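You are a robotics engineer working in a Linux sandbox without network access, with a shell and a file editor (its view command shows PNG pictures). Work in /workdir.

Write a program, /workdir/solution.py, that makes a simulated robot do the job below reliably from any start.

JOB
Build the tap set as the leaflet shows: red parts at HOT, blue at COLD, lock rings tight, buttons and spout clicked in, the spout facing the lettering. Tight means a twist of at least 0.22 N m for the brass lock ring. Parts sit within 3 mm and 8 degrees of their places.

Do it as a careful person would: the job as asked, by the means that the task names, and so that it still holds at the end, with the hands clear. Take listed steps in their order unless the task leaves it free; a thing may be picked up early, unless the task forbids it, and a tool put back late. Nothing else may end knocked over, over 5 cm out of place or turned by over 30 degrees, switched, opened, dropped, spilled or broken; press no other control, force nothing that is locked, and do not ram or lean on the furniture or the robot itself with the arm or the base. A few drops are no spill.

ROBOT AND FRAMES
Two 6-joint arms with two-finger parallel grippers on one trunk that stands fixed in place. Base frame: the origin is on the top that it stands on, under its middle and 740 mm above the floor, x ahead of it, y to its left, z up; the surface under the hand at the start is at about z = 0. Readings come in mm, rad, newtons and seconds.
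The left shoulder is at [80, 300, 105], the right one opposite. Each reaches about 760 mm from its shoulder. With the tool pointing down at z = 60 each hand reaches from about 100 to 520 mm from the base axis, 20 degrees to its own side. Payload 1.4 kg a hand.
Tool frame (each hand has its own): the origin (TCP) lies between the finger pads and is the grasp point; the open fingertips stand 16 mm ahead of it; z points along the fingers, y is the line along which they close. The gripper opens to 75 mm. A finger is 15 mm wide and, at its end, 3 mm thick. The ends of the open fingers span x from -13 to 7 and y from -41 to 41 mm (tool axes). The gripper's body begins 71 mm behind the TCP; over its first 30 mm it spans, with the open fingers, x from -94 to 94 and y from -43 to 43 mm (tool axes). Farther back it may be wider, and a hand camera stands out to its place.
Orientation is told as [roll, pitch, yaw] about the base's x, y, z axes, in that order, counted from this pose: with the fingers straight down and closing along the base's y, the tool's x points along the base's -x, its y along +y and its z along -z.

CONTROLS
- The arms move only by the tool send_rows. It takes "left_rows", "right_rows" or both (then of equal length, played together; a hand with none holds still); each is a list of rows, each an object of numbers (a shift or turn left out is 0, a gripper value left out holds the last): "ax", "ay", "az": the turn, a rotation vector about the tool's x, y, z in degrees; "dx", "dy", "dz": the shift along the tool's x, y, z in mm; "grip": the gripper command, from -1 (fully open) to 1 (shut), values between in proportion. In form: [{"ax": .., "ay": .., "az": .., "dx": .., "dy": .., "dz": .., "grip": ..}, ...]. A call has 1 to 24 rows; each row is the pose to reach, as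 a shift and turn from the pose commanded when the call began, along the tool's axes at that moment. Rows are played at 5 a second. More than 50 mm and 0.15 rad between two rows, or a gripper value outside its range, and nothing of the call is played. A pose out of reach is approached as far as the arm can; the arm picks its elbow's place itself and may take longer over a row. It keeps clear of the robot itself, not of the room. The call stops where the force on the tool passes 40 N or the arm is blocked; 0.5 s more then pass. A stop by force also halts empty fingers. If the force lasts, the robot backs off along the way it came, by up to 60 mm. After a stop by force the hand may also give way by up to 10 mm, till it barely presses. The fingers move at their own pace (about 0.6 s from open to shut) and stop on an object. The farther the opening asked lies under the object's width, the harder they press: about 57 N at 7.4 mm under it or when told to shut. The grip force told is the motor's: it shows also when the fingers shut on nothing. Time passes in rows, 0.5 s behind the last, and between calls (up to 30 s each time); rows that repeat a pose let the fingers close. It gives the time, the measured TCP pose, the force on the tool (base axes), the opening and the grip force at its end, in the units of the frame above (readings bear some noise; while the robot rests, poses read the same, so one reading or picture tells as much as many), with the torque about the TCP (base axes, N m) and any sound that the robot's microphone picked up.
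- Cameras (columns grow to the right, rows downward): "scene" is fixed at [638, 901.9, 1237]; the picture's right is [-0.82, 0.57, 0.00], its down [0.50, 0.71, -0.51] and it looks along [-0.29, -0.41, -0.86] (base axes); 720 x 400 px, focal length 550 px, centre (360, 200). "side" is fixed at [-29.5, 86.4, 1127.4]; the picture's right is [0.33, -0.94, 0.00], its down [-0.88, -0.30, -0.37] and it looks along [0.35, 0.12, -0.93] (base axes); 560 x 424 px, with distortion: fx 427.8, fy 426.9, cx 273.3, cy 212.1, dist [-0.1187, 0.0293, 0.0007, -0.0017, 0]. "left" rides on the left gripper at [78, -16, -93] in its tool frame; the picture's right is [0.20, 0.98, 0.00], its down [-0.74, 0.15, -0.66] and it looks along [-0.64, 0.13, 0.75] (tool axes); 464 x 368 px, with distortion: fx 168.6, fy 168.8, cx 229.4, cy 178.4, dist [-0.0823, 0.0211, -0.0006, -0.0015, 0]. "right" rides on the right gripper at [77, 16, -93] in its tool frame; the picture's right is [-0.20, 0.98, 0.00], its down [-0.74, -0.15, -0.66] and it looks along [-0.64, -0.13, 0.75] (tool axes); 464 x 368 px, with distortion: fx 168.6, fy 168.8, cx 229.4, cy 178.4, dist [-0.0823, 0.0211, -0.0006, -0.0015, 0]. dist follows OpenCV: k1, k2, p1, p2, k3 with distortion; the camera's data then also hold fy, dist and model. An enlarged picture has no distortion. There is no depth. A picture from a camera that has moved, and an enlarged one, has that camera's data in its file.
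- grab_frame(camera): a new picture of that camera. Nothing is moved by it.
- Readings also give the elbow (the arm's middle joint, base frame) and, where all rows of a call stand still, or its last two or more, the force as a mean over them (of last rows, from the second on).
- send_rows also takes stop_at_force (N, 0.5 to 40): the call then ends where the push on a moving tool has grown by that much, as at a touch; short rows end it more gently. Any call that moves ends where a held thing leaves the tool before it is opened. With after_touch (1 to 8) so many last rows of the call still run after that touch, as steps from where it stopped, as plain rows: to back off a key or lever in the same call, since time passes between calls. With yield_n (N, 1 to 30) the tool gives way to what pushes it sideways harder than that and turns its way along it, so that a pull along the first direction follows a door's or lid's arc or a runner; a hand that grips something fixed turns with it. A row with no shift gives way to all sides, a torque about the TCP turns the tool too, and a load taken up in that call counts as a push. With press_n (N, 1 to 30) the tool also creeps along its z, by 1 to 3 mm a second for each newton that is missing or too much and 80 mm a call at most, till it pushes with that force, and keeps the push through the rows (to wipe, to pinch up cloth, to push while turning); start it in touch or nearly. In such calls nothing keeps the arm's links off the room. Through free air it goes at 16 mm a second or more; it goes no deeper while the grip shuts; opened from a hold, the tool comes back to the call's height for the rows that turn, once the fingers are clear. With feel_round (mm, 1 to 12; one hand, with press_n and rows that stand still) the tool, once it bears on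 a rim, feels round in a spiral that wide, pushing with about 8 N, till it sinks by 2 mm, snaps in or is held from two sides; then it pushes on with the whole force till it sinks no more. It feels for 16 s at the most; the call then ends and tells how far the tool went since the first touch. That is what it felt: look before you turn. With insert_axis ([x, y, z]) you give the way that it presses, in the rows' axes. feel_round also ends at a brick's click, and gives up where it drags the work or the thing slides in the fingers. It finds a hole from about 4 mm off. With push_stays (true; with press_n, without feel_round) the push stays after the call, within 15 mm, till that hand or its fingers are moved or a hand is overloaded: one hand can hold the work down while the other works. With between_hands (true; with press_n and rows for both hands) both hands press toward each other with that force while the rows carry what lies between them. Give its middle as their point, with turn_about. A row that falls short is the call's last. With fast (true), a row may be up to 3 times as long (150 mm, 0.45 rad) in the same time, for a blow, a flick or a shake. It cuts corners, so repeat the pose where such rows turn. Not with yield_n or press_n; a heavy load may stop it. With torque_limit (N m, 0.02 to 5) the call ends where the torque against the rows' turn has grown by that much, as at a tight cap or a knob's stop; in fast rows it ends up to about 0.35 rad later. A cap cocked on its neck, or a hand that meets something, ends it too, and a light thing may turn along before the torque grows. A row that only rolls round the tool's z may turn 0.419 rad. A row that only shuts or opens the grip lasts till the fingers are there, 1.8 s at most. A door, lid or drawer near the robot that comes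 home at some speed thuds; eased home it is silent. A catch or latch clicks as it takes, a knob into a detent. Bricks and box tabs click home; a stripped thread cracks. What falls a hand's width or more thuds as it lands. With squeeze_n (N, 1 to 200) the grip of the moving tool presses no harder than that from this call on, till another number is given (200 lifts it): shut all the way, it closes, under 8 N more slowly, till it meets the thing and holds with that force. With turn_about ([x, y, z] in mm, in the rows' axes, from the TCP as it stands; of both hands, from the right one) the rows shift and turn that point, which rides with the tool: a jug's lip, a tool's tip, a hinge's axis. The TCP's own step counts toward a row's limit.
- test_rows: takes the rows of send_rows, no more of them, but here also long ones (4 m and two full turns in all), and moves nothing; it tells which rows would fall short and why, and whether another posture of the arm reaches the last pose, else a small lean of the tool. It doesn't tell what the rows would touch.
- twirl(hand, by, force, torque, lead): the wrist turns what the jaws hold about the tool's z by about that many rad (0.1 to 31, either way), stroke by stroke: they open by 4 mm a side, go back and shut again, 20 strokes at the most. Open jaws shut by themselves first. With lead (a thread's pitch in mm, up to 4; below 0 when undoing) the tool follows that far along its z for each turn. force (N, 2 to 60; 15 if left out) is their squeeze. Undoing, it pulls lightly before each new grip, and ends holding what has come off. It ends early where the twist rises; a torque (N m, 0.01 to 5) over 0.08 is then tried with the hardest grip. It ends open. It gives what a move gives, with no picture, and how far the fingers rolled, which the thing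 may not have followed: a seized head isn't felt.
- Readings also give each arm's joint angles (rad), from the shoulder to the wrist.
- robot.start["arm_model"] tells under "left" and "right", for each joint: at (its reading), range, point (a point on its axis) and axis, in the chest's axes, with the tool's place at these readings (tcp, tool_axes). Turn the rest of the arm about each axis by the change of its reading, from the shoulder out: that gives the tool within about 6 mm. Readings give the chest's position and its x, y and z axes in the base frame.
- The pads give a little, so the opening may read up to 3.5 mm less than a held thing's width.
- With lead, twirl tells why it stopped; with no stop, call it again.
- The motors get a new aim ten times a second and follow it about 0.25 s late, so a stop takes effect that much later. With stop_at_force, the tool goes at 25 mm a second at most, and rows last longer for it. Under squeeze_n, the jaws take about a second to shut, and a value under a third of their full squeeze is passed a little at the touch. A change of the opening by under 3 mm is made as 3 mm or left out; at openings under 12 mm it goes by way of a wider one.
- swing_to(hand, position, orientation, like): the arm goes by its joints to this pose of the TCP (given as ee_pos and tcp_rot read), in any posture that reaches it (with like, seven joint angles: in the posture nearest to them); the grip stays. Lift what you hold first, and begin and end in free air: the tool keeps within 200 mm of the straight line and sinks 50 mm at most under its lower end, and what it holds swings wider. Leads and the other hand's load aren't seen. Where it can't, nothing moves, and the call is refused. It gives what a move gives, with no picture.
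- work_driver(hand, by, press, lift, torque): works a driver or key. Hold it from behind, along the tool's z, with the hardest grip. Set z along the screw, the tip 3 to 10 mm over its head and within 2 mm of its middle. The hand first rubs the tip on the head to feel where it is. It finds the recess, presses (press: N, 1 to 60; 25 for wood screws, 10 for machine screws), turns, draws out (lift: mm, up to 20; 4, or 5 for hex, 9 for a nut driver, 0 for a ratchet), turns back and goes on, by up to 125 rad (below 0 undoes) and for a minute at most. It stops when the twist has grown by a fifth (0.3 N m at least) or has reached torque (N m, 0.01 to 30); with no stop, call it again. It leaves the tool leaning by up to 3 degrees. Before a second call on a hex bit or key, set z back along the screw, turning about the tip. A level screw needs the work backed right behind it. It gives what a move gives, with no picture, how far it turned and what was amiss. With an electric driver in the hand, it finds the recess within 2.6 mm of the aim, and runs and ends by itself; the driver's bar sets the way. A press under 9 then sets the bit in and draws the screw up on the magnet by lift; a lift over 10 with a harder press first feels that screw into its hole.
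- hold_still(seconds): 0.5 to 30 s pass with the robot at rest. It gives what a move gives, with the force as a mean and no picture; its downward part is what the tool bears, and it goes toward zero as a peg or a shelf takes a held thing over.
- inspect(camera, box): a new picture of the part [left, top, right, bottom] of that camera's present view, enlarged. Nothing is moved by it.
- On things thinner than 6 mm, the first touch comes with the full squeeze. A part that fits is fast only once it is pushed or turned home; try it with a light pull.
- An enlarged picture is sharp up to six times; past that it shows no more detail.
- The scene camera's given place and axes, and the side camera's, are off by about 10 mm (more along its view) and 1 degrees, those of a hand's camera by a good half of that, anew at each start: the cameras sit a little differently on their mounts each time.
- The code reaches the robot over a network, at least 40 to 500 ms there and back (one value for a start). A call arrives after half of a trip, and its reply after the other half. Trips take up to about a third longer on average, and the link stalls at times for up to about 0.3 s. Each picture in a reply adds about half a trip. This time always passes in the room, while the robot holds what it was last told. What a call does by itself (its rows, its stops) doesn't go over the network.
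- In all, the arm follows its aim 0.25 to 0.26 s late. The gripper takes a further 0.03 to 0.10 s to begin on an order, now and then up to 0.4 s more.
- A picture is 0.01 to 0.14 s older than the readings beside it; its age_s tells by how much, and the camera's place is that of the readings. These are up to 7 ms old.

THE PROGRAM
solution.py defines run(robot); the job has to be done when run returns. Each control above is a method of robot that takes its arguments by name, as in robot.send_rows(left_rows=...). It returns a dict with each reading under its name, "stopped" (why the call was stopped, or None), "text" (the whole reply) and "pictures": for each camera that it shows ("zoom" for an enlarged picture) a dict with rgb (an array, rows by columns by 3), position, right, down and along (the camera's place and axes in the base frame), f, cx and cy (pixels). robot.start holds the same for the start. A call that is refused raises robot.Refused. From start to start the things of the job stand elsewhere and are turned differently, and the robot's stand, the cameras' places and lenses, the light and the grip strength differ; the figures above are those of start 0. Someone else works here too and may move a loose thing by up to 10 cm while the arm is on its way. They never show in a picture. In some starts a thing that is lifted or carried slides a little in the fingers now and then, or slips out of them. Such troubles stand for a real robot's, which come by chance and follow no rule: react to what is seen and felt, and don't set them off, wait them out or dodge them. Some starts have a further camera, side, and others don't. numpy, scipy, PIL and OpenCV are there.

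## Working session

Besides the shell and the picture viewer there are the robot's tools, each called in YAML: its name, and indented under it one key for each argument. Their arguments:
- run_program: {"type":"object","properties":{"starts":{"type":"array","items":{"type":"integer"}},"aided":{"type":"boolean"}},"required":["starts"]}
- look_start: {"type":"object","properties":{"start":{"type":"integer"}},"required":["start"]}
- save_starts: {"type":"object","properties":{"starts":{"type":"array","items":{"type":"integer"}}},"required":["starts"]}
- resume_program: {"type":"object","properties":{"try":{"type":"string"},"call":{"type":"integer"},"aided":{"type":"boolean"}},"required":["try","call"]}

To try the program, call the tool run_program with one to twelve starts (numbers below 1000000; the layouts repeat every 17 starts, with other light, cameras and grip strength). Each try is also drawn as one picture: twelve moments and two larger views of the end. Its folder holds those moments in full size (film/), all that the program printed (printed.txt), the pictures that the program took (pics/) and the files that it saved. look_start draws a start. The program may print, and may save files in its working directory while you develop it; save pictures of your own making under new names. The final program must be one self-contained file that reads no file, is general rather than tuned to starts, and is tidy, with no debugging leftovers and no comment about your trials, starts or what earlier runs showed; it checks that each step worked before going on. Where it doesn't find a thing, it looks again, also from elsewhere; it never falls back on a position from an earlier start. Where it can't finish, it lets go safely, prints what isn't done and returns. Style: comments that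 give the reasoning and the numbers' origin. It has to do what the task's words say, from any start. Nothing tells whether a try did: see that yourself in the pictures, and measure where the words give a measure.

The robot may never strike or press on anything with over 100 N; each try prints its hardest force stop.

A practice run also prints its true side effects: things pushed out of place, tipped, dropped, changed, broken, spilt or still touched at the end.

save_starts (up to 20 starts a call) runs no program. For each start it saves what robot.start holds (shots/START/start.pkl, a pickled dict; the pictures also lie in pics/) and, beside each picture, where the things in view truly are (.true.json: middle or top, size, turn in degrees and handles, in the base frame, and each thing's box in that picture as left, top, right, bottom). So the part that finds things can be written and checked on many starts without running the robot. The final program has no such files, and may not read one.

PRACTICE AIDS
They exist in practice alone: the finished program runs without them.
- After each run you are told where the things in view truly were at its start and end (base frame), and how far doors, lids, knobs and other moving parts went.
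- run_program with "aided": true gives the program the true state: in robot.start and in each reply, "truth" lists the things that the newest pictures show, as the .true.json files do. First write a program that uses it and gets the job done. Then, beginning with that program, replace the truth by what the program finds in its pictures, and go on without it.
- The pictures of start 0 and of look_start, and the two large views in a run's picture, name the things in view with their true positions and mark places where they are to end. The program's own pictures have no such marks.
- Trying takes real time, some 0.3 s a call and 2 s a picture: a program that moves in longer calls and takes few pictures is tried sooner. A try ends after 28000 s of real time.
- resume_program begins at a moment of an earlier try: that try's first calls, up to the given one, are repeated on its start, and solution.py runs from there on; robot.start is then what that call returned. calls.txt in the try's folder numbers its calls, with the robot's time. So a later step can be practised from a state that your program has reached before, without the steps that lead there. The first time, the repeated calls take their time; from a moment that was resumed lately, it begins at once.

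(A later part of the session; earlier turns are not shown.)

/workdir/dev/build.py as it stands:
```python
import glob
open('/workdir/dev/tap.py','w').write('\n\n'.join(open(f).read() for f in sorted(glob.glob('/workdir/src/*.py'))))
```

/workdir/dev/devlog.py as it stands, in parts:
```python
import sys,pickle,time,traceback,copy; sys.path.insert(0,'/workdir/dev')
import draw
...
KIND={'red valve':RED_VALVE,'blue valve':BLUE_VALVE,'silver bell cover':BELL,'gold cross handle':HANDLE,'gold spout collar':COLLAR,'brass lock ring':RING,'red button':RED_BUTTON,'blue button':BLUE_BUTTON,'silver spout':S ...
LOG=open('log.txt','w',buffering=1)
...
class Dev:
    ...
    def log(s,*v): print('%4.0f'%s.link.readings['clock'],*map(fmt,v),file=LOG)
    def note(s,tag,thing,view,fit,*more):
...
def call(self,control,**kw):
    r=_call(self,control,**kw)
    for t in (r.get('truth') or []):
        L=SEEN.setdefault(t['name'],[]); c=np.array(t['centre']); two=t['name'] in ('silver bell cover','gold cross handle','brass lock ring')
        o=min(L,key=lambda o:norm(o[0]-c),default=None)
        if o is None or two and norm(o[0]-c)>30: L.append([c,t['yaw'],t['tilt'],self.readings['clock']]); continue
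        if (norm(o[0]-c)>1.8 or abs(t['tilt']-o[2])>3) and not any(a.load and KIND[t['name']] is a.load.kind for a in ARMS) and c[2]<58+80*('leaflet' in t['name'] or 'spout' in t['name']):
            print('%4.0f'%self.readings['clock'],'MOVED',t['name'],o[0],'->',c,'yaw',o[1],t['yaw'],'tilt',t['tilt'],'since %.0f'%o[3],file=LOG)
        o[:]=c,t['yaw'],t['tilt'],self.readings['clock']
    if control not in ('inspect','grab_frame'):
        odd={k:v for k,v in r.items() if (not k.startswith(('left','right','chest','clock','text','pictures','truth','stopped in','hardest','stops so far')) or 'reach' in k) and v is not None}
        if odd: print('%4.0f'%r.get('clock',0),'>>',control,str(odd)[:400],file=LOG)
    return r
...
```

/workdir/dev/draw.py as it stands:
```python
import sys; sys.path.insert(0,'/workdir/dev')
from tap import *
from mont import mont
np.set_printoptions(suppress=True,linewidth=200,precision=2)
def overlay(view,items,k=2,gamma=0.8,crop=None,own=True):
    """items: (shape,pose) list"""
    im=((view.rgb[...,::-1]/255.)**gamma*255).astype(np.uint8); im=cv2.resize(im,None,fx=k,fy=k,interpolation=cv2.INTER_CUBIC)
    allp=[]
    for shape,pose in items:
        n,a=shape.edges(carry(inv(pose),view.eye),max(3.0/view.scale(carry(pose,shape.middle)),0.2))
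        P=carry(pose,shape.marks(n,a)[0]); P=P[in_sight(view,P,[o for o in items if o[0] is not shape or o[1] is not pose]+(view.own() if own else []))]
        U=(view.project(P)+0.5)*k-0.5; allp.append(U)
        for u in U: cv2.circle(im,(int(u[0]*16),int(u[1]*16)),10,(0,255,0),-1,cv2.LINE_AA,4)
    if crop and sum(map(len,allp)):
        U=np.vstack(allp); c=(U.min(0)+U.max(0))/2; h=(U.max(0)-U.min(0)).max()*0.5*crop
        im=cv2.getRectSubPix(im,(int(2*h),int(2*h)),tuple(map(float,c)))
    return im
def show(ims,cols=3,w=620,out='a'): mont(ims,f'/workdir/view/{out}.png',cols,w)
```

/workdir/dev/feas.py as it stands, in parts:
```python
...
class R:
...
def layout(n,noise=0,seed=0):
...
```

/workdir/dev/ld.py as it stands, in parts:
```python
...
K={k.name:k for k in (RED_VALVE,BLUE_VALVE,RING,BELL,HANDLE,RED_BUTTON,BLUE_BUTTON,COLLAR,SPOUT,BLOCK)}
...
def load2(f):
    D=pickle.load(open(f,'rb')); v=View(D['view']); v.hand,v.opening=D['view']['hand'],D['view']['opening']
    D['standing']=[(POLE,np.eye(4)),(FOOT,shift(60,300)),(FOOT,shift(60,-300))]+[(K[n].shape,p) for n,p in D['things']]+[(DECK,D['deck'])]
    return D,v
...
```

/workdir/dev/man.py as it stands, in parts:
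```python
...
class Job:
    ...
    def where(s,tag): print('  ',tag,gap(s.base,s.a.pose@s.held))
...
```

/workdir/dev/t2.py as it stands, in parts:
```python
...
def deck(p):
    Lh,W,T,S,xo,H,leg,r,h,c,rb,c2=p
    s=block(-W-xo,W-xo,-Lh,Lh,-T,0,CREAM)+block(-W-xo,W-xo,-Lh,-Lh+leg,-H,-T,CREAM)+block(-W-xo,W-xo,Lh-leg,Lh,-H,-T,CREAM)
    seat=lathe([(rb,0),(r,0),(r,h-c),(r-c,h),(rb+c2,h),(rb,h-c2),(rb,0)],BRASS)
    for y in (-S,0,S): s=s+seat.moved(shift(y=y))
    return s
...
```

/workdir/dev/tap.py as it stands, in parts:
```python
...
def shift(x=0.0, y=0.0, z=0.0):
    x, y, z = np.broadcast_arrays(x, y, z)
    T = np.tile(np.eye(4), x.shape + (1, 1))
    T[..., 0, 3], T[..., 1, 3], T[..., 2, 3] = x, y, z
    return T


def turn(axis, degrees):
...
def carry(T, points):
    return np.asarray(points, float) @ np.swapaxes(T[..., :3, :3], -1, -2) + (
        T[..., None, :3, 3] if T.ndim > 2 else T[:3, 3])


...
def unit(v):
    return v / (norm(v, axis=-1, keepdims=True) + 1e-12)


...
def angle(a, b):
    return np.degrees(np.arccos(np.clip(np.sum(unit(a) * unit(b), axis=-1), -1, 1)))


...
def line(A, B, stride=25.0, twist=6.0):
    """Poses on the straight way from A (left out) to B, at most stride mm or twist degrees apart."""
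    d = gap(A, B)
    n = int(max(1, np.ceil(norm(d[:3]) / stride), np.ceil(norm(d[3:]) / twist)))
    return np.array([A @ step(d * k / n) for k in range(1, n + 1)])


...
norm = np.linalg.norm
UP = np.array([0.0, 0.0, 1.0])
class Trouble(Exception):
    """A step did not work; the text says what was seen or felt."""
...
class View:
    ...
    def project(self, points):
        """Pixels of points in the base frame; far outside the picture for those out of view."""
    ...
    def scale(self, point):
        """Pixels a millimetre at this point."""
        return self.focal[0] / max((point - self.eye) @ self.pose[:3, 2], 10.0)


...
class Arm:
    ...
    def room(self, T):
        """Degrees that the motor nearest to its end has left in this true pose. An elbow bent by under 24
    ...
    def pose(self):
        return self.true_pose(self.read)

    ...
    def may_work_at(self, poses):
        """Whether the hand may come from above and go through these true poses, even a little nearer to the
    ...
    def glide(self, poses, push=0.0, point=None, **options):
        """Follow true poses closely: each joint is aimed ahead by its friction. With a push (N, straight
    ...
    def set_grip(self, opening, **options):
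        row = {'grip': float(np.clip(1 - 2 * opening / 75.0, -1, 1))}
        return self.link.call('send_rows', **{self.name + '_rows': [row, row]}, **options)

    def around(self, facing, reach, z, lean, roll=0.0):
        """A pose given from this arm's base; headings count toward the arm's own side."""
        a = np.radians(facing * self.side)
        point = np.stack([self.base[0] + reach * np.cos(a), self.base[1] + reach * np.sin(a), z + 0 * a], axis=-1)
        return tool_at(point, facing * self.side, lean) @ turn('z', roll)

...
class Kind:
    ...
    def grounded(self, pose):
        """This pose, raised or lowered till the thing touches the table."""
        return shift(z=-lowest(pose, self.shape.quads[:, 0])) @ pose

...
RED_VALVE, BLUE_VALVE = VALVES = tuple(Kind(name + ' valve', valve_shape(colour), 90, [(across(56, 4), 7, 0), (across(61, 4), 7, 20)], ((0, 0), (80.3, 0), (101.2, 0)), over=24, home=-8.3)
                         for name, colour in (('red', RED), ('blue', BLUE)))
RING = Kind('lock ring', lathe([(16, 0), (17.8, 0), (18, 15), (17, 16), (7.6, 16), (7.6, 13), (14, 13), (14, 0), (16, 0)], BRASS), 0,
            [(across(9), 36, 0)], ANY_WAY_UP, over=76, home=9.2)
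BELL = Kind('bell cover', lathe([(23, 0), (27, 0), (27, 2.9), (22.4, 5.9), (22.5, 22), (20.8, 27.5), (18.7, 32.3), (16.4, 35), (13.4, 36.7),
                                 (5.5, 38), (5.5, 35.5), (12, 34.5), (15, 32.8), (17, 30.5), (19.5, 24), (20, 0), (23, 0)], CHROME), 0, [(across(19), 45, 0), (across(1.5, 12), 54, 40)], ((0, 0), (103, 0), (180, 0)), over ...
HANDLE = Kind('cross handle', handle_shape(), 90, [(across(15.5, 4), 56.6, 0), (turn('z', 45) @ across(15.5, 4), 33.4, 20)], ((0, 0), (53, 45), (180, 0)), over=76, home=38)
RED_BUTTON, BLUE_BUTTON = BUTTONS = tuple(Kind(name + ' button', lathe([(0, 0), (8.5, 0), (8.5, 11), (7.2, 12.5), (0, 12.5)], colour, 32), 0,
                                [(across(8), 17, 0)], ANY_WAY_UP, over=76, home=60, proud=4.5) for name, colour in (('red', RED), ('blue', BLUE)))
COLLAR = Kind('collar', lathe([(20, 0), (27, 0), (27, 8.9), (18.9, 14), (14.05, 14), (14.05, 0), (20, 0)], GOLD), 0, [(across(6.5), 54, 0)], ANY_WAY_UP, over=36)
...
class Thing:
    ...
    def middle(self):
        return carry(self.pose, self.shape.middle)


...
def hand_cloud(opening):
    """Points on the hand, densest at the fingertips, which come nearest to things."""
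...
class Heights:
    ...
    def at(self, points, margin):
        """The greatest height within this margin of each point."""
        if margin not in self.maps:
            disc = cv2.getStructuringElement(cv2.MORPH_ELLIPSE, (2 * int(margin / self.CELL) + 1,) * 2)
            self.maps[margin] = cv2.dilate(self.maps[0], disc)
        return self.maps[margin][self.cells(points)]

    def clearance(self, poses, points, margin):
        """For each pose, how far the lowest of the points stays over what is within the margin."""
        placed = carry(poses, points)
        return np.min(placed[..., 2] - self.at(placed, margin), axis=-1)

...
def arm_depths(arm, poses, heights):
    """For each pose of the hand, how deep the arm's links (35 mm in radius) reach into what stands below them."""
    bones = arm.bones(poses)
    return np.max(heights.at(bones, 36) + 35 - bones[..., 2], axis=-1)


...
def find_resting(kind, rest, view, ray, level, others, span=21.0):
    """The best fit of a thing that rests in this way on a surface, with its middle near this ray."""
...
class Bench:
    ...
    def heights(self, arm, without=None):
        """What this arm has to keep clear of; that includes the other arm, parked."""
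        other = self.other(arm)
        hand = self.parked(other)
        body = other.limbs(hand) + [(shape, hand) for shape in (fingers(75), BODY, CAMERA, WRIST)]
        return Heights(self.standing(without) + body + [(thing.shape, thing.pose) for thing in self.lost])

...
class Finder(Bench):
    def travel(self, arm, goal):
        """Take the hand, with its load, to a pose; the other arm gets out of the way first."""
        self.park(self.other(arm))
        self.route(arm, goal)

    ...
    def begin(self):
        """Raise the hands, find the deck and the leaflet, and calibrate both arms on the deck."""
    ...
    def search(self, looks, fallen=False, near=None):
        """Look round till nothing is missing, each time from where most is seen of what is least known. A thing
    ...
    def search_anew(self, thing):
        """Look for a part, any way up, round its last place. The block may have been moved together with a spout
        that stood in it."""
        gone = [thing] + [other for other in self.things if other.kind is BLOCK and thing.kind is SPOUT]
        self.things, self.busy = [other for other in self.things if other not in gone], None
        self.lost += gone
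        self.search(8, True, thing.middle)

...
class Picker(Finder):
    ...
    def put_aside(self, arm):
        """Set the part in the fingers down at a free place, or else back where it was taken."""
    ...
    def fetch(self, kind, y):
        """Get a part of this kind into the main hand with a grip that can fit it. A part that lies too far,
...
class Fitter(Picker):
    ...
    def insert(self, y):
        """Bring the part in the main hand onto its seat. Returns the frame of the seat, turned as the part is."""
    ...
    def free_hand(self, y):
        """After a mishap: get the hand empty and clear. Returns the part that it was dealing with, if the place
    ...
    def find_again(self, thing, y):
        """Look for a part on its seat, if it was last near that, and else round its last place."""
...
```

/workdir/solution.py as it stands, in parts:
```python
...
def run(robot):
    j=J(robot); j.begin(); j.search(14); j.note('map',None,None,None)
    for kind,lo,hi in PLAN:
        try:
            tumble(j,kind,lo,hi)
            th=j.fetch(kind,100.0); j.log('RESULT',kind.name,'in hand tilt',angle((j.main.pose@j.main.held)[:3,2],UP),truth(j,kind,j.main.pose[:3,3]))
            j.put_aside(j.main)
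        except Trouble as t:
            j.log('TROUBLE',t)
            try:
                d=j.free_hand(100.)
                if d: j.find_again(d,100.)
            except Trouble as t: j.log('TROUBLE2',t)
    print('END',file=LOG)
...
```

View /workdir/runs/042_start14/film.png

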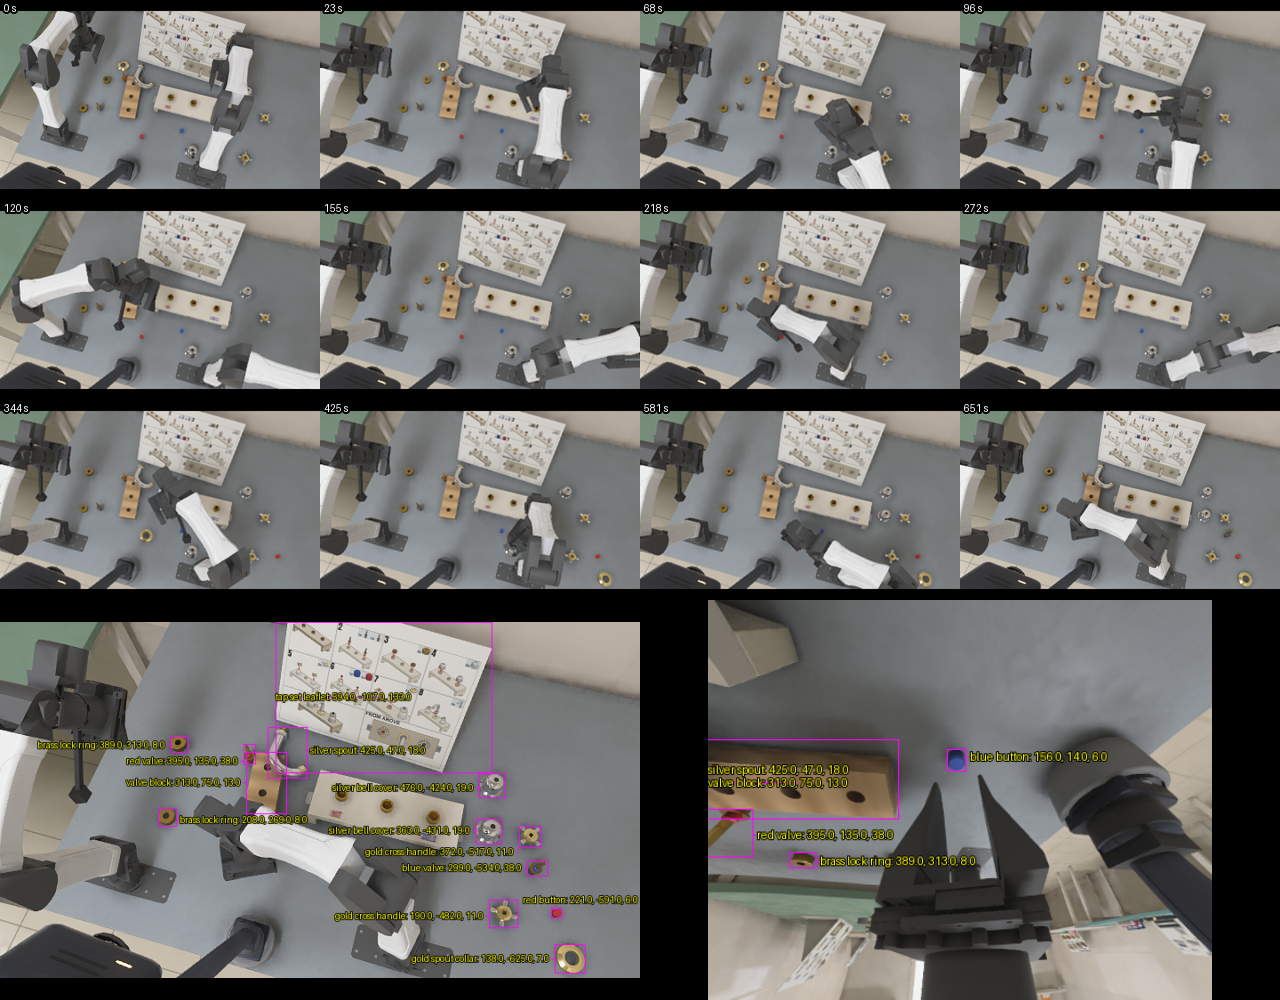

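```bash
cd /workdir && cat > dev/tumble.py <<'EOF'
import sys; sys.path.insert(0,'/workdir/dev')
from devlog import *
class J(Dev,Fitter): pass
NAME={v:k for k,v in KIND.items()}
def truth(j,kind,near):
    out=[]
    for cam in (j.main.name,'scene'):
        out+=[t for t in j.link.call('grab_frame',camera=cam)['truth'] if t['name']==NAME[kind]]
        if out and min(norm(np.array(t['centre'])-near) for t in out)<60: break
    t=min(out,key=lambda t:norm(np.array(t['centre'])-near),default=None)
    return t and (t['centre'],'tilt',t['tilt'])
def tumble(j,kind,lo,hi):
    arm=j.main; R=np.random.default_rng(int(j.link.readings['clock']*10))
    th=j.fetch(kind,100.0); H=j.heights(arm)
    n=20000; T=arm.around(*R.uniform([-80,330,60,50,-1],[100,520,130,115,1],(n,5)).T)@turn('z',180*R.integers(2,size=n))
    P=T@arm.held; tilt=angle(P[:,:3,2],UP); xy=P[:,:3,3]
    ok=(arm.room(T)>6)&(H.clearance(T,hand_cloud(75),14)>10)&(arm_depths(arm,T,H)<-5)&(np.abs(xy[:,1])<540)&(xy[:,0]>150)&(H.at(xy,40)==0)
    c=np.where(ok,np.maximum(lo-tilt,0)+np.maximum(tilt-hi,0)+0.2*xy[:,2]+30*(H.at(xy,80)>0),np.inf)
    for k in np.argsort(c)[:20]:
        if np.isfinite(c[k]) and arm.may_work_at([T[k]]): break
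    else: raise Trouble('no drop pose')
    j.travel(arm,T[k]); j.log('DROP',kind.name,(arm.pose@arm.held)[:3,3],angle((arm.pose@arm.held)[:3,2],UP))
    th.pose,arm.load=kind.grounded(arm.pose@arm.held),None; arm.set_grip(75); arm.glide(line(arm.pose,shift(z=30)@arm.pose,9.))
    j.search_anew(th)
    return j.last
old=Finder.search_anew
def anew(j,th):
    old(j,th); ts=[t for t in j.things if t.kind is th.kind and not t.fitted]
    t=min(ts,key=lambda t:norm(t.middle-th.middle),default=None); j.last=tr=truth(j,th.kind,(t or th).middle)
    j.log('TUMBLED',th.kind.name,t and t.middle.round(),t and angle(t.pose[:3,2],UP),'truth',tr,'from',th.middle.round())
Finder.search_anew=anew
@guarded
def run(robot):
    j=J(robot); j.begin(); j.search(14); j.note('map',None,None,None)
    plan=PLAN[int(j.deck[1,3]<0)::2]
    for kind,lo,hi in plan:
        ts=[t for t in j.things if t.kind is kind]
        if len(ts)>1: max(ts,key=lambda t:norm(t.middle-j.main.base)).fitted=True
        try:
            for _ in range(3):
                tr=tumble(j,kind,lo,hi)
                if not tr or tr[2]>20: break
            th=j.fetch(kind,100.0); j.log('RESULT',kind.name,'in hand tilt',angle((j.main.pose@j.main.held)[:3,2],UP),truth(j,kind,j.main.pose[:3,3]))
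            j.put_aside(j.main)
        except Trouble as t:
            j.log('TROUBLE',t)
            try:
                d=j.free_hand(100.)
                if d: j.find_again(d,100.)
            except Trouble as t: j.log('TROUBLE2',t)
    print('END',file=LOG)
PLAN=[(RED_BUTTON,120,175),(RING,120,175),(COLLAR,120,170),(BELL,100,140),(HANDLE,120,170),(BLUE_VALVE,60,90),(RED_VALVE,90,120),(BLUE_BUTTON,80,110)]
EOF
python3 dev/build.py; cp dev/tumble.py solution.py; python3 - <<'EOF'
import sys; sys.path.insert(0,'/workdir/dev')
from feas import *
for n in range(17):
    j=layout(n)
    print(n, j and j.deck[:2,3].round(), end='; ')
EOF
```

```text
0 [289. 200.]; 1 [ 338. -200.]; 2 [ 340. -297.]; 3 [338. 249.]; 4 [ 337. -299.]; 5 [ 339. -300.]; 6 [ 338. -199.]; 7 [ 340. -199.]; 8 [ 339. -200.]; 9 [ 338. -199.]; 10 [ 339. -201.]; 11 [ 340. -299.]; 12 [ 340. -200.]; 13 [ 340. -199.]; 14 [ 338. -199.]; 15 [ 239. -199.]; 16 [ 340. -198.]; 
```

run_program:
  starts: [0,3,7,13]
  aided: true

```text
start 0: the program ran to its end; ended at 195 s after 184 calls; force stops 0; side effects: none; picture: runs/043_start0/film.png
truly, at the start (base frame, mm): red valve middle [408.0, 296.0, 38.0], turned -75.0 degrees; silver bell cover middle [196.0, 299.0, 19.0], turned 8.0 degrees; gold cross handle middle [221.0, -167.0, 11.0], turned -112.0 degrees; blue valve middle [121.0, 463.0, 38.0], turned 43.0 degrees; silver bell cover middle [314.0, -90.0, 19.0], turned 147.0 degrees; gold cross handle middle [223.0, -69.0, 11.0], turned -10.0 degrees; gold spout collar middle [613.0, 480.0, 7.0], turned 3.0 degrees; brass lock ring middle [361.0, 613.0, 8.0], turned 37.0 degrees; red button middle [118.0, 378.0, 6.0], turned 78.0 degrees; brass lock ring middle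 [233.0, 543.0, 8.0], turned -80.0 degrees; blue button middle [121.0, 122.0, 6.0], turned -175.0 degrees; silver spout middle [406.0, 413.0, 14.0], turned 96.0 degrees; valve block middle [294.0, 455.0, 13.0], turned -90.0 degrees; tap set leaflet middle [560.0, 102.0, 133.0], turned -88.0 degrees
truly, at the end (base frame, mm): red valve middle [408.0, 296.0, 38.0], turned -75.0 degrees; silver bell cover middle [196.0, 299.0, 19.0], turned 8.0 degrees; gold cross handle middle [221.0, -167.0, 11.0], turned -112.0 degrees; blue valve middle [121.0, 463.0, 38.0], turned 43.0 degrees; silver bell cover middle [314.0, -90.0, 19.0], turned 147.0 degrees; gold cross handle middle [223.0, -69.0, 11.0], turned -10.0 degrees; gold spout collar middle [613.0, 480.0, 7.0], turned 3.0 degrees; brass lock ring middle [361.0, 613.0, 8.0], turned 37.0 degrees; red button middle [118.0, 378.0, 6.0], turned 78.0 degrees; brass lock ring middle [233.0, 543.0, 8.0], turned -80.0 degrees; blue button middle [121.0, 122.0, 6.0], turned -175.0 degrees; silver spout middle [406.0, 413.0, 14.0], turned 96.0 degrees; tap set leaflet middle [560.0, 102.0, 133.0], turned -88.0 degrees
CRASH

start 3: the program ran to its end; ended at 1026 s after 939 calls; force stops 0; side effects: none; picture: runs/043_start3/film.png
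truly, at the start (base frame, mm): red valve middle [406.0, 212.0, 38.0], turned 127.0 degrees; silver bell cover middle [292.0, 0.0, 19.0], turned -34.0 degrees; gold cross handle middle [409.0, -98.0, 11.0], turned -110.0 degrees; blue valve middle [148.0, 221.0, 38.0], turned 67.0 degrees; silver bell cover middle [422.0, 98.0, 19.0], turned 153.0 degrees; gold cross handle middle [232.0, -191.0, 11.0], turned -39.0 degrees; gold spout collar middle [118.0, 492.0, 7.0], turned 169.0 degrees; brass lock ring middle [230.0, 620.0, 8.0], turned -41.0 degrees; red button middle [209.0, 435.0, 6.0], turned 31.0 degrees; brass lock ring middle [361.0, 636.0, 8.0], turned -96.0 degrees; blue button middle [183.0, 266.0, 6.0], turned 34.0 degrees; silver spout middle [362.0, 413.0, 44.0], turned 69.0 degrees; tap set leaflet middle [627.0, 214.0, 133.0], turned -102.0 degrees; valve block middle [344.0, 508.0, 13.0], turned -89.0 degrees
truly, at the end (base frame, mm):

start 7: the program ran to its end; ended at 893 s after 698 calls; force stops 0; side effects: none; picture: runs/043_start7/film.png
truly, at the start (base frame, mm): red valve middle [66.0, 52.0, 38.0], turned -21.0 degrees; silver bell cover middle [126.0, -414.0, 19.0], turned 122.0 degrees; gold cross handle middle [334.0, -548.0, 11.0], turned 21.0 degrees; blue valve middle [406.0, -97.0, 38.0], turned -8.0 degrees; silver bell cover middle [307.0, -425.0, 19.0], turned 89.0 degrees; gold cross handle middle [173.0, -558.0, 11.0], turned -122.0 degrees; gold spout collar middle [458.0, 190.0, 7.0], turned -56.0 degrees; brass lock ring middle [136.0, 197.0, 8.0], turned 158.0 degrees; red button middle [234.0, -130.0, 6.0], turned 33.0 degrees; brass lock ring middle [264.0, 146.0, 8.0],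 turned 131.0 degrees; blue button middle [172.0, -178.0, 6.0], turned 95.0 degrees; silver spout middle [435.0, 53.0, 31.0], turned 35.0 degrees; tap set leaflet middle [578.0, -172.0, 133.0], turned -88.0 degrees; valve block middle [344.0, 55.0, 13.0], turned -91.0 degrees
truly, at the end (base frame, mm): red valve middle [66.0, 52.0, 38.0], turned -21.0 degrees; silver bell cover middle [295.0, -529.0, 21.0], turned 144.0 degrees; gold cross handle middle [333.0, -549.0, 11.0], turned 25.0 degrees; blue valve middle [152.0, -619.0, 38.0], turned -155.0 degrees; silver bell cover middle [307.0, -425.0, 19.0], turned 89.0 degrees; gold cross handle middle [173.0, -558.0, 11.0], turned -122.0 degrees; gold spout collar middle [458.0, 190.0, 7.0], turned -56.0 degrees; brass lock ring middle [136.0, 197.0, 8.0], turned 158.0 degrees; red button middle [234.0, -130.0, 6.0], turned 33.0 degrees; brass lock ring middle [218.0, -17.0, 8.0], turned -133.0 degrees; blue button middle [287.0, 157.0, 8.0], turned 128.0 degrees; silver spout middle [435.0, 53.0, 31.0], turned 35.0 degrees; valve block middle [344.0, 55.0, 13.0], turned -91.0 degrees; tap set leaflet middle [578.0, -172.0, 133.0], turned -88.0 degrees

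start 13: the program ran to its end; ended at 1000 s after 820 calls; force stops 0; side effects: none; picture: runs/043_start13/film.png
truly, at the start (base frame, mm): red valve middle [252.0, -196.0, 38.0], turned -142.0 degrees; silver bell cover middle [429.0, -255.0, 19.0], turned -170.0 degrees; gold cross handle middle [243.0, -426.0, 11.0], turned -42.0 degrees; blue valve middle [378.0, 250.0, 38.0], turned -126.0 degrees; silver bell cover middle [421.0, -375.0, 19.0], turned 64.0 degrees; gold cross handle middle [349.0, -466.0, 11.0], turned 0.0 degrees; gold spout collar middle [495.0, 198.0, 7.0], turned -22.0 degrees; brass lock ring middle [128.0, 216.0, 8.0], turned 3.0 degrees; red button middle [245.0, -71.0, 6.0], turned -99.0 degrees; brass lock ring middle [316.0, 182.0, 8.0], turned 125.0 degrees; blue button middle [175.0, -232.0, 6.0], turned 136.0 degrees; silver spout middle [473.0, 93.0, 14.0], turned 95.0 degrees; tap set leaflet middle [624.0, -237.0, 133.0], turned -83.0 degrees; valve block middle [343.0, 61.0, 13.0], turned -89.0 degrees
truly, at the end (base frame, mm): red valve middle [252.0, -196.0, 38.0], turned -142.0 degrees; silver bell cover middle [429.0, -255.0, 19.0], turned -170.0 degrees; gold cross handle middle [243.0, -426.0, 11.0], turned -42.0 degrees; blue valve middle [186.0, -122.0, 38.0], turned -87.0 degrees; silver bell cover middle [241.0, -577.0, 19.0], turned -179.0 degrees; gold cross handle middle [349.0, -466.0, 11.0], turned 0.0 degrees; gold spout collar middle [495.0, 198.0, 7.0], turned -22.0 degrees; brass lock ring middle [213.0, -5.0, 8.0], turned -126.0 degrees; red button middle [245.0, -71.0, 6.0], turned -99.0 degrees; brass lock ring middle [316.0, 182.0, 8.0], turned 125.0 degrees; blue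 button middle [175.0, -232.0, 6.0], turned 136.0 degrees; silver spout middle [473.0, 93.0, 14.0], turned 95.0 degrees; valve block middle [343.0, 61.0, 13.0], turned -89.0 degrees
CRASH
```

```bash
cd /workdir && for s in 0 3 7 13; do echo "== $s"; grep -E "DROP|TUMBLED|RESULT|TROUBLE|costs|move to|Error|File|>> " runs/043_start$s/log.txt | cut -c1-170 | head -75; done
```

```text
== 0
  File "/workdir/dev/devlog.py", line 52, in g
  File "solution.py", line 34, in run
  File "/workdir/dev/tap.py", line 1686, in search
  File "/workdir/dev/tap.py", line 1563, in go_to_look
  File "/workdir/dev/tap.py", line 1554, in travel
  File "/workdir/dev/tap.py", line 1574, in route
  File "/workdir/dev/tap.py", line 1095, in plan_route
  File "/workdir/dev/tap.py", line 390, in allows
== 3
 184 costs 50.03 inf
 210 DROP red button [192.15 -80.75 117.72] 90.08
 211 >> send_rows {'heard': 'thud'}
 218 TUMBLED red button [ 209. -138.    6.] 178.79 truth ([210.0, -138.0, 6.0], 'tilt', 0) from [190. -75.   8.]
 218 costs inf 502.01
 218 move to [ 313.31 -133.     12.04] 112.34
 286 TUMBLED red button [ 308. -142.    9.] 90.44 truth ([312.0, -141.0, 8.0], 'tilt', 90) from [ 310. -132.   10.]
 286 costs inf 127.81
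 286 move to [143.33  -8.15   6.22] 47.04
 348 TUMBLED red button [140. -11.   6.] 179.10 truth ([143.0, -10.0, 6.0], 'tilt', 0) from [143.  -4.  10.]
 348 costs inf 503.97
 348 move to [185.12 -28.11  11.35] 107.03
 410 TUMBLED red button [179. -26.   9.] 88.96 truth ([182.0, -26.0, 8.0], 'tilt', 90) from [181. -24.  10.]
 410 costs 252.95 134.50
 410 move to [147.69 -50.03   5.22] 37.88
 429 costs 250.19 134.97
 429 move to [262.89 -77.49   5.76] 42.68
 436 costs 263.47 154.34
 436 move to [300.4  584.66   5.74] 42.48
 492 TUMBLED red button [294. 588.   6.] 179.56 truth ([294.0, 589.0, 6.0], 'tilt', 180) from [305. 584.  10.]
 492 costs inf 522.73
 492 move to [162.79 579.43  12.39] 115.51
 512 TROUBLE the fingers shut to 29 mm on the red button
 526 TUMBLED red button [295. 587.   6.] 179.36 truth ([294.0, 589.0, 6.0], 'tilt', 180) from [291. 588.   6.]
 526 costs 24.87 inf
 555 DROP collar [160.48 -91.07 124.34] 92.01
 566 TUMBLED collar [152. -87.  27.] 89.93 truth ([156.0, -85.0, 27.0], 'tilt', 90) from [159. -84.  27.]
 566 costs 281.52 111.84
 566 move to [141.42  54.77  15.32] 34.60
 610 TUMBLED collar [144.  51.   7.] 0.97 truth ([146.0, 53.0, 7.0], 'tilt', 0) from [140.  57.  21.]
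 610 costs 24.96 inf
 626 RESULT collar in hand tilt 0.75 ([145.0, 53.0, 38.0], 'tilt', 0)
 648 costs 145.56 32.03
 648 move to [182.5  -50.79   0.  ] 0.00
 684 costs 17.72 inf
 716 DROP cross handle [ 182.36 -146.08  125.42] 96.92
 724 TUMBLED cross handle [ 192. -183.   12.] 1.16 truth ([195.0, -182.0, 11.0], 'tilt', 0) from [ 179. -135.   28.]
 724 costs 102.44 28.00
 724 move to [190.2  -51.57   0.  ] 0.00
 775 costs 17.57 inf
 805 DROP cross handle [159.22 -87.68 120.38] 93.76
 813 TUMBLED cross handle [ 177. -120.   11.] 0.83 truth ([179.0, -119.0, 11.0], 'tilt', 0) from [156. -77.  27.]
 813 costs 23.68 inf
 837 DROP cross handle [ 175.97 -154.22  121.25] 86.93
 838 >> send_rows {'heard': 'thud'}
 846 TUMBLED cross handle [ 225. -142.   11.] 0.50 truth ([226.0, -147.0, 11.0], 'tilt', 180) from [ 173. -143.   27.]
 846 costs 38.06 inf
 869 RESULT cross handle in hand tilt 1.23 ([226.0, -142.0, 41.0], 'tilt', 178)
 898 costs 57.09 inf
 927 DROP red valve [ 174.98 -123.55   98.55] 79.58
 928 >> send_rows {'heard': 'thud'}
 935 TUMBLED red valve [162. -90.  15.] 80.28 truth None from [165. -87.  15.]
 935 costs 229.30 89.53
 935 move to [370.56 578.59   0.38] 2.66
 985 TUMBLED red valve [371. 576.  38.] 0.40 truth None from [368. 578.  38.]
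 985 costs 18.77 inf
1005 RESULT red valve in hand tilt 0.53 None
== 7
 244 costs 54.84 inf
 280 DROP lock ring [ 528.85 -512.74  122.06] 76.50
 282 >> send_rows {'heard': 'thud'}
 289 TUMBLED lock ring [ 437. -464.    8.] 0.51 truth ([440.0, -462.0, 8.0], 'tilt', 0) from [ 522. -510.   19.]
 289 costs 31.89 inf
 318 DROP lock ring [ 521.82 -496.97  120.16] 85.27
 319 >> send_rows {'heard': 'thud'}
 326 TUMBLED lock ring [ 405. -479.    8.] 0.82 truth ([407.0, -480.0, 8.0], 'tilt', 0) from [ 515. -494.   18.]
 326 costs 31.64 inf
 355 DROP lock ring [ 508.47 -525.84  125.43] 86.01
 356 >> send_rows {'heard': 'thud'}
 364 TUMBLED lock ring [ 404. -480.    8.] 1.04 truth ([405.0, -483.0, 8.0], 'tilt', 0) from [ 501. -522.   18.]
 364 costs 31.32 inf
 381 RESULT lock ring in hand tilt 1.28 ([403.0, -481.0, 38.0], 'tilt', 1)
 404 costs 44.50 inf
 433 DROP bell cover [ 465.65 -525.55  116.94] 91.55
 442 TUMBLED bell cover [ 276. -552.   24.] 98.43 truth ([295.0, -529.0, 21.0], 'tilt', 162) from [ 449. -516.   27.]
 442 costs 248.01 123.64
 442 move to [ 397.57 -482.97    8.16] 17.60
 451 TROUBLE the bell cover is not where it was
 463 TUMBLED bell cover [ 295. -528.   21.] 162.99 truth ([295.0, -529.0, 21.0], 'tilt', 162) from [ 276. -552.   24.]
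 463 costs 52.33 inf
 494 DROP blue valve [ 560.93 -480.35   56.69] 55.60
 503 TUMBLED blue valve [ 468. -447.   15.] 79.93 truth ([470.0, -448.0, 15.0], 'tilt', 81) from [ 531. -470.   28.]
 503 costs 320.41 89.35
 503 move to [ 230.08 -451.13    0.  ] 0.00
 544 >> send_rows {'right hand out of reach, approached as far as the arm can': "row 5 (row 5: the arm would meet the robot's body; short by 5.0 mm and 0.0 rad)"}
 545 costs 26.54 inf
 568 RESULT blue valve in hand tilt 1.32 ([235.0, -452.0, 72.0], 'tilt', 0)
 588 costs 74.44 inf
 616 DROP blue button [ 541.42 -493.65  101.71] 78.58
 618 >> send_rows {'heard': 'thud'}
 625 TUMBLED blue button [ 403. -412.    6.] 178.78 truth ([404.0, -415.0, 6.0], 'tilt', 0) from [ 536. -491.   10.]
 625 costs inf 569.52
 625 move to [ 434.68 -302.99   12.03] 112.34
 671 TUMBLED blue button [ 439. -301.    9.] 93.32 truth ([440.0, -302.0, 8.0], 'tilt', 90) from [ 435. -296.   10.]
 671 costs 247.85 161.60
 671 move to [172.91  -4.25   6.13] 46.11
 681 costs 239.64 141.86
 681 move to [202.22  42.47   5.33] 38.82
 688 costs 248.72 169.39
 688 move to [165.93 -22.78   6.6 ] 50.94
 695 costs 238.69 147.96
 695 move to [182.3   47.48   5.62] 41.43
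 703 costs 244.64 145.01
 703 move to [181.86 -63.57   6.53] 50.19
 743 TUMBLED blue button [180. -65.   6.] 178.77 truth ([180.0, -68.0, 6.0], 'tilt', 180) from [185. -61.  11.]
 743 costs inf 520.44
 743 move to [251.57 136.88  13.29] 125.40
 818 TUMBLED blue button [244. 121.   6.] 179.30 truth ([242.0, 120.0, 6.0], 'tilt', 180) from [249. 133.  10.]
 818 costs inf 481.83
 818 move to [288.5  157.9   12.16] 113.58
 889 TUMBLED blue button [288. 159.   9.] 97.01 truth ([287.0, 157.0, 8.0], 'tilt', 86) from [284. 154.  10.]
 889 TROUBLE no grip on the blue button lets it be fitted
== 13
 243 costs inf 102.41
 243 move to [174.77  48.94   0.  ] 0.00
 328 costs 25.33 inf
 364 DROP lock ring [163.   118.25 125.1 ] 90.74
 366 >> send_rows {'heard': 'thud'}
 373 TUMBLED lock ring [160. 114.  18.] 89.17 truth ([161.0, 114.0, 18.0], 'tilt', 90) from [161. 110.  18.]
 373 costs 237.91 111.33
 373 move to [ 272.   -552.15    5.84] 19.17
 480 TUMBLED lock ring [ 276. -552.    8.] 1.17 truth ([274.0, -553.0, 8.0], 'tilt', 0) from [ 274. -552.   13.]
 480 costs 26.58 inf
 507 RESULT lock ring in hand tilt 0.57 ([273.0, -552.0, 39.0], 'tilt', 0)
 538 costs 14.56 inf
 567 DROP bell cover [171.93 151.25 121.16] 78.00
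 569 >> send_rows {'heard': 'thud'}
 576 TUMBLED bell cover [136.  65.  19.] 178.52 truth ([135.0, 66.0, 19.0], 'tilt', 180) from [167. 133.  30.]
 576 costs inf 484.86
 576 move to [ 245.42 -630.55   28.11] 107.52
 639 TUMBLED bell cover [ 231. -644.   25.] 96.31 truth ([230.0, -646.0, 23.0], 'tilt', 104) from [ 228. -640.   22.]
 639 costs 239.11 113.30
 639 move to [ 331.16 -614.96    8.96] 19.38
 652 costs 233.90 105.34
 652 move to [ 366.75 -573.01   12.85] 28.41
 659 costs 224.04 81.29
 659 move to [ 201.76 -589.2     0.  ] 0.00
 666 costs 245.01 125.00
 666 move to [ 246.03 -519.47    9.24] 20.05
 719 TUMBLED bell cover [ 253. -528.   20.] 1.78 truth ([251.0, -529.0, 19.0], 'tilt', 0) from [ 253. -524.   27.]
 719 costs 13.41 inf
 743 RESULT bell cover in hand tilt 1.15 ([249.0, -528.0, 50.0], 'tilt', 1)
 767 costs 217.19 47.16
 767 move to [169.69 -48.4    0.  ] 0.00
 784 costs 187.89 43.56
 784 move to [171.54 -50.95   0.  ] 0.00
 835 costs 11.43 inf
 867 DROP blue valve [167.29 127.37  36.79] 58.16
 875 TUMBLED blue valve [151.  66.  13.] 89.80 truth ([150.0, 67.0, 13.0], 'tilt', 90) from [159.  96.  27.]
 875 costs 249.86 100.22
 875 move to [ 185.24 -123.22    0.  ] 0.00
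 928 costs inf 39.84
 928 move to [140.94  20.89   0.  ] 0.00
  File "/workdir/dev/devlog.py", line 52, in g
  File "solution.py", line 43, in run
    th=j.fetch(kind,100.0); j.log('RESULT',kind.name,'in hand tilt',angle((j.main.pose@j.main.held)[:3,2],UP),truth(j,kind,j.main.pose[:3,3]))
  File "/workdir/dev/tap.py", line 2000, in fetch
  File "/workdir/dev/tap.py", line 1887, in take
  File "/workdir/dev/tap.py", line 1866, in go_over
  File "/workdir/dev/tap.py", line 1553, in travel
  File "/workdir/dev/tap.py", line 1558, in park
  File "/workdir/dev/tap.py", line 1574, in route
  File "/workdir/dev/tap.py", line 1095, in plan_route
  File "/workdir/dev/tap.py", line 390, in allows
```

```bash
cd /workdir && tail -5 runs/043_start0/log.txt | cut -c1-250; grep -E "try (red|blue) button|seen (red|blue) button|held (red|blue) button" runs/043_start3/log.txt | cut -c1-120 | head -50; grep -E "try cross|seen cross" runs/043_start3/log.txt | tail -9 | cut -c1-120
```

```text
           ~~~~~~~~~~~~^^
Refused: the rows must be a list of 1 to 24 entries
 127 #23 try red button 0.51 1.00 1.00 [209. 435.   0.]
 140 #47 try blue button 0.69 0.94 1.00 [181. 265.   0.]
 191 #90 seen red button 0.73 [-0.19 -0.    2.15 -0.75  0.48  3.72]
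 201 #91 held red button 0.73 [-0.79  0.11 -0.05  0.17  0.4   0.08] [ 0.61  0.59 17.27]
 218 #94 try red button 0.76 0.99 1.00 [ 209. -141.    9.]
 242 #95 seen red button 0.75 [-0.97  0.34 -0.19  3.45  1.28  0.56]
 255 #96 held red button 0.56 [ 0.37 -1.69  2.43 -5.86 -2.33 -0.09] [ 0.15 -0.07  8.65]
 261 #97 held red button 0.59 [-0.15  0.31 -0.04  0.01  0.13 -0.03] [0.36 0.02 8.38]
 286 #100 try red button 0.67 0.99 1.00 [ 303. -143.    5.]
 306 #101 seen red button 0.73 [ 3.16  0.74  1.51  0.11  0.71 -1.5 ]
 317 #102 held red button 0.80 [ 0.17  1.55  1.02 -0.03  0.65  0.17] [6.95 0.17 7.16]
 323 #103 held red button 0.80 [-0.01 -0.08  0.05 -0.04 -0.01 -0.04] [6.9  0.17 7.25]
 348 #106 try red button 0.76 0.98 1.00 [140. -12.  11.]
 370 #107 seen red button 0.74 [ 1.08  0.9  -0.34  3.37  0.07 -4.42]
 382 #108 held red button 0.56 [-0.33  2.45 -0.4   1.7   0.46 -3.  ] [0.6  0.75 3.78]
 390 #109 held red button 0.61 [ 0.01  0.14 -0.05 -0.17  0.1  -0.17] [0.69 0.75 3.66]
 410 #112 try red button 0.56 0.99 1.00 [184. -31.   8.]
 429 #113 seen red button 0.51 [ -0.39   6.84  -2.84  -3.    -0.24 -17.34]
 436 #114 seen red button 0.62 [-1.08  4.27  2.35  8.    2.06  3.75]
 456 #115 seen red button 0.61 [-0.4  -0.19  0.4  -4.56 -1.05  0.94]
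 468 #116 held red button 0.61 [-0.21 -0.25 -0.2  -4.34 -2.19 -0.48] [-8.4   0.28 14.54]
 479 #117 held red button 0.62 [-0.01 -0.04 -0.08 -0.08  0.13  0.06] [-8.46  0.3  14.6 ]
 492 #120 try red button 0.74 0.97 1.00 [294. 587.  14.]
 502 #121 seen red button 0.77 [-3.8  -0.44 -2.04 -0.85  0.17 -0.17]
 526 #124 try red button 0.76 0.99 1.00 [294. 587.  13.]
 658 #140 seen cross handle 0.58 [ 0.49  0.    2.67 -0.13  0.08  0.1 ]
 695 #143 seen cross handle 0.55 [-0.73 -1.42  1.73  0.85  1.3  -0.25]
 724 #147 try cross handle 0.55 0.96 1.00 [ 192. -181.    3.]
 744 #148 seen cross handle 0.56 [ 3.28 -0.08  2.91  0.83 -1.27  0.13]
 785 #151 seen cross handle 0.52 [ 0.86  0.32  1.89  1.21 -1.44  0.1 ]
 813 #155 try cross handle 0.53 0.98 1.00 [ 178. -118.    2.]
 819 #156 seen cross handle 0.55 [-0.01  1.17  0.95  0.64 -0.65 -0.28]
 846 #160 try cross handle 0.50 0.98 1.00 [ 224. -144.   -3.]
 856 #161 seen cross handle 0.48 [-1.61 -4.4  -5.83 -0.25  0.53 -0.07]
```

```bash
cd /workdir && cat > /tmp/v.py <<'EOF'
import sys; sys.path.insert(0,'/workdir/dev')
from ld import *
run=sys.argv[1]; ims=[]
for n in sys.argv[3:]:
    r=run
    if ':' in n: r,n=n.split(':')
    D,v=load2(f'/workdir/runs/{r}/{int(n):03d}.pkl'); k=K[D['name']]
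    c=v.project(carry(D['pose'],k.shape.middle)); h=int(k.shape.radius*v.scale(carry(D['pose'],k.shape.middle))*1.25)
    im=cv2.getRectSubPix(v.rgb[...,::-1].copy(),(2*h,2*h),tuple(map(float,c))); im=cv2.resize(im,(400,400),interpolation=cv2.INTER_CUBIC)[::-1,::-1].copy()
    im=((im/255.)**0.75*255).astype(np.uint8); cv2.putText(im,'%s %s %dpx'%(n,D['tag'],2*h),(5,20),0,0.6,(255,255,255),1); ims.append(im)
show(ims,int(sys.argv[2]),320)
EOF
python3 /tmp/v.py 043_start3 4 23 90 94 95 100 101 106 107 112 115 120 121 155 156 160 161
```

```text
(no output)
```

View /workdir/view/a.png

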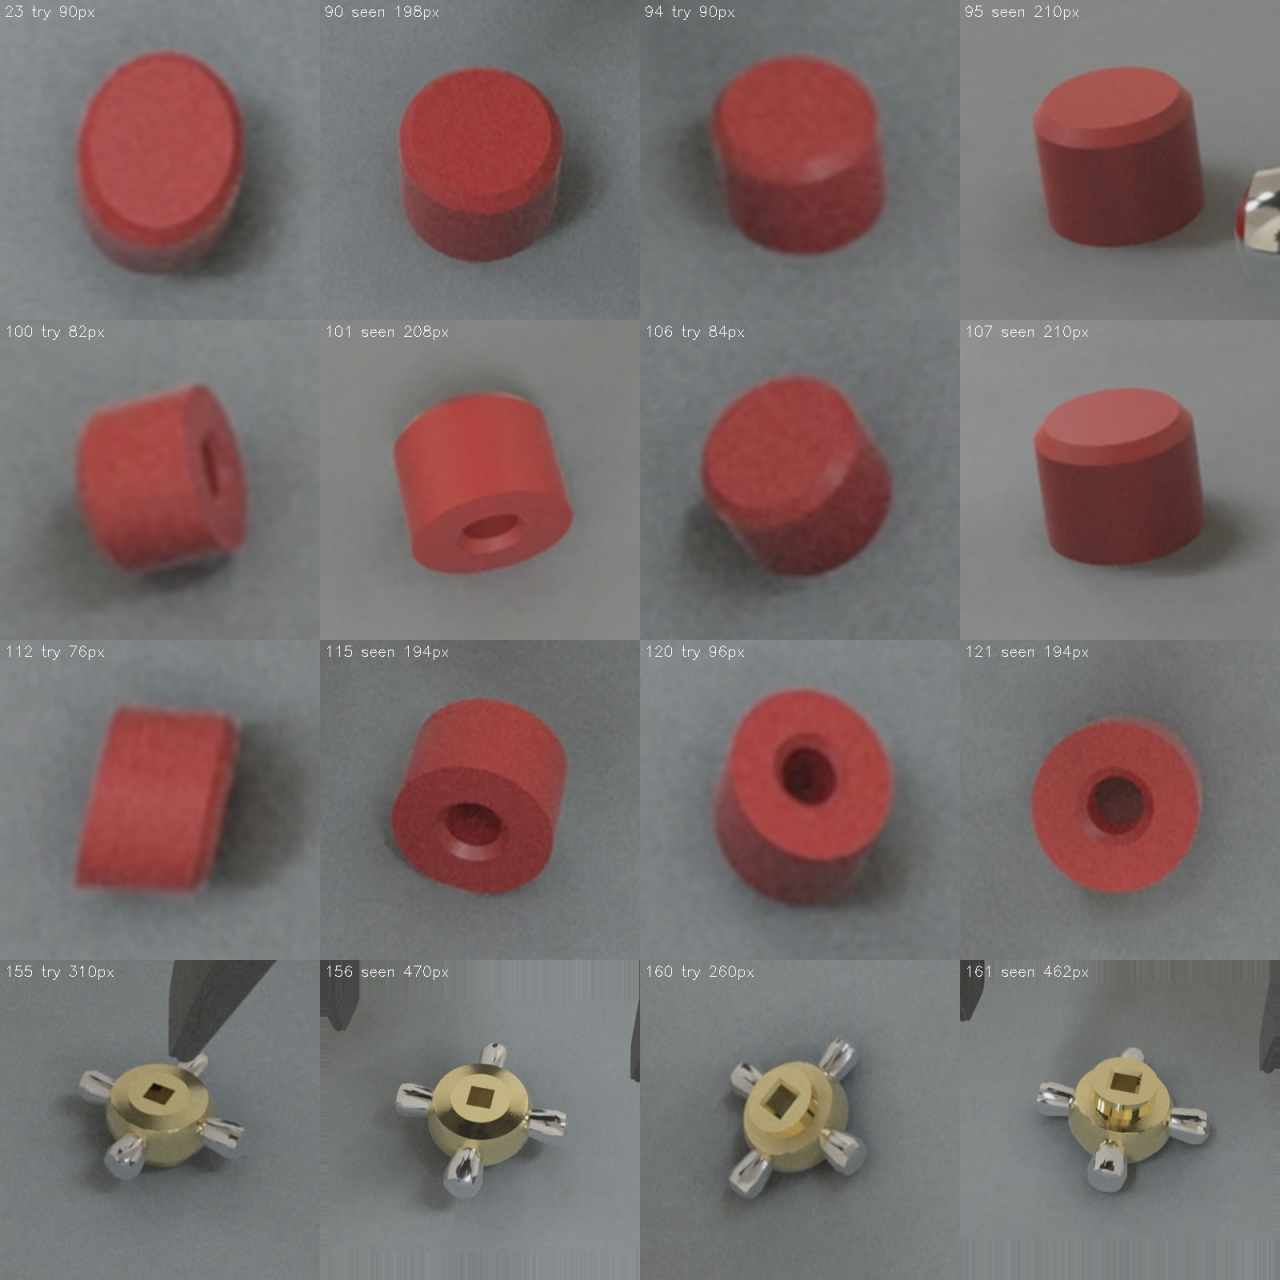

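```bash
cd /workdir && cat > /tmp/v2.py <<'EOF'
import sys; sys.path.insert(0,'/workdir/dev')
from ld import *
ims=[]
for n,flip in ((156,0),(161,1),(160,1),(143,0)):
    D,v=load2(f'/workdir/runs/043_start3/{n:03d}.pkl'); k=K[D['name']]
    p=D['pose']
    if flip:
        c=carry(p,k.shape.middle); f=find_resting(k,k.rests[2],v,unit(c-v.eye),c[2]-11.3,[]); p=f.pose; print(n,D['q'],f.quality)
    ims.append(overlay(v,[(k.shape,p)],k=2,crop=1.1)[::-1,::-1])
show(ims,2,640)
EOF
python3 /tmp/v2.py
```

```text
161 0.48182690313714743 0.43729211395309553
160 0.5028884430866721 0.4363049728988903
```

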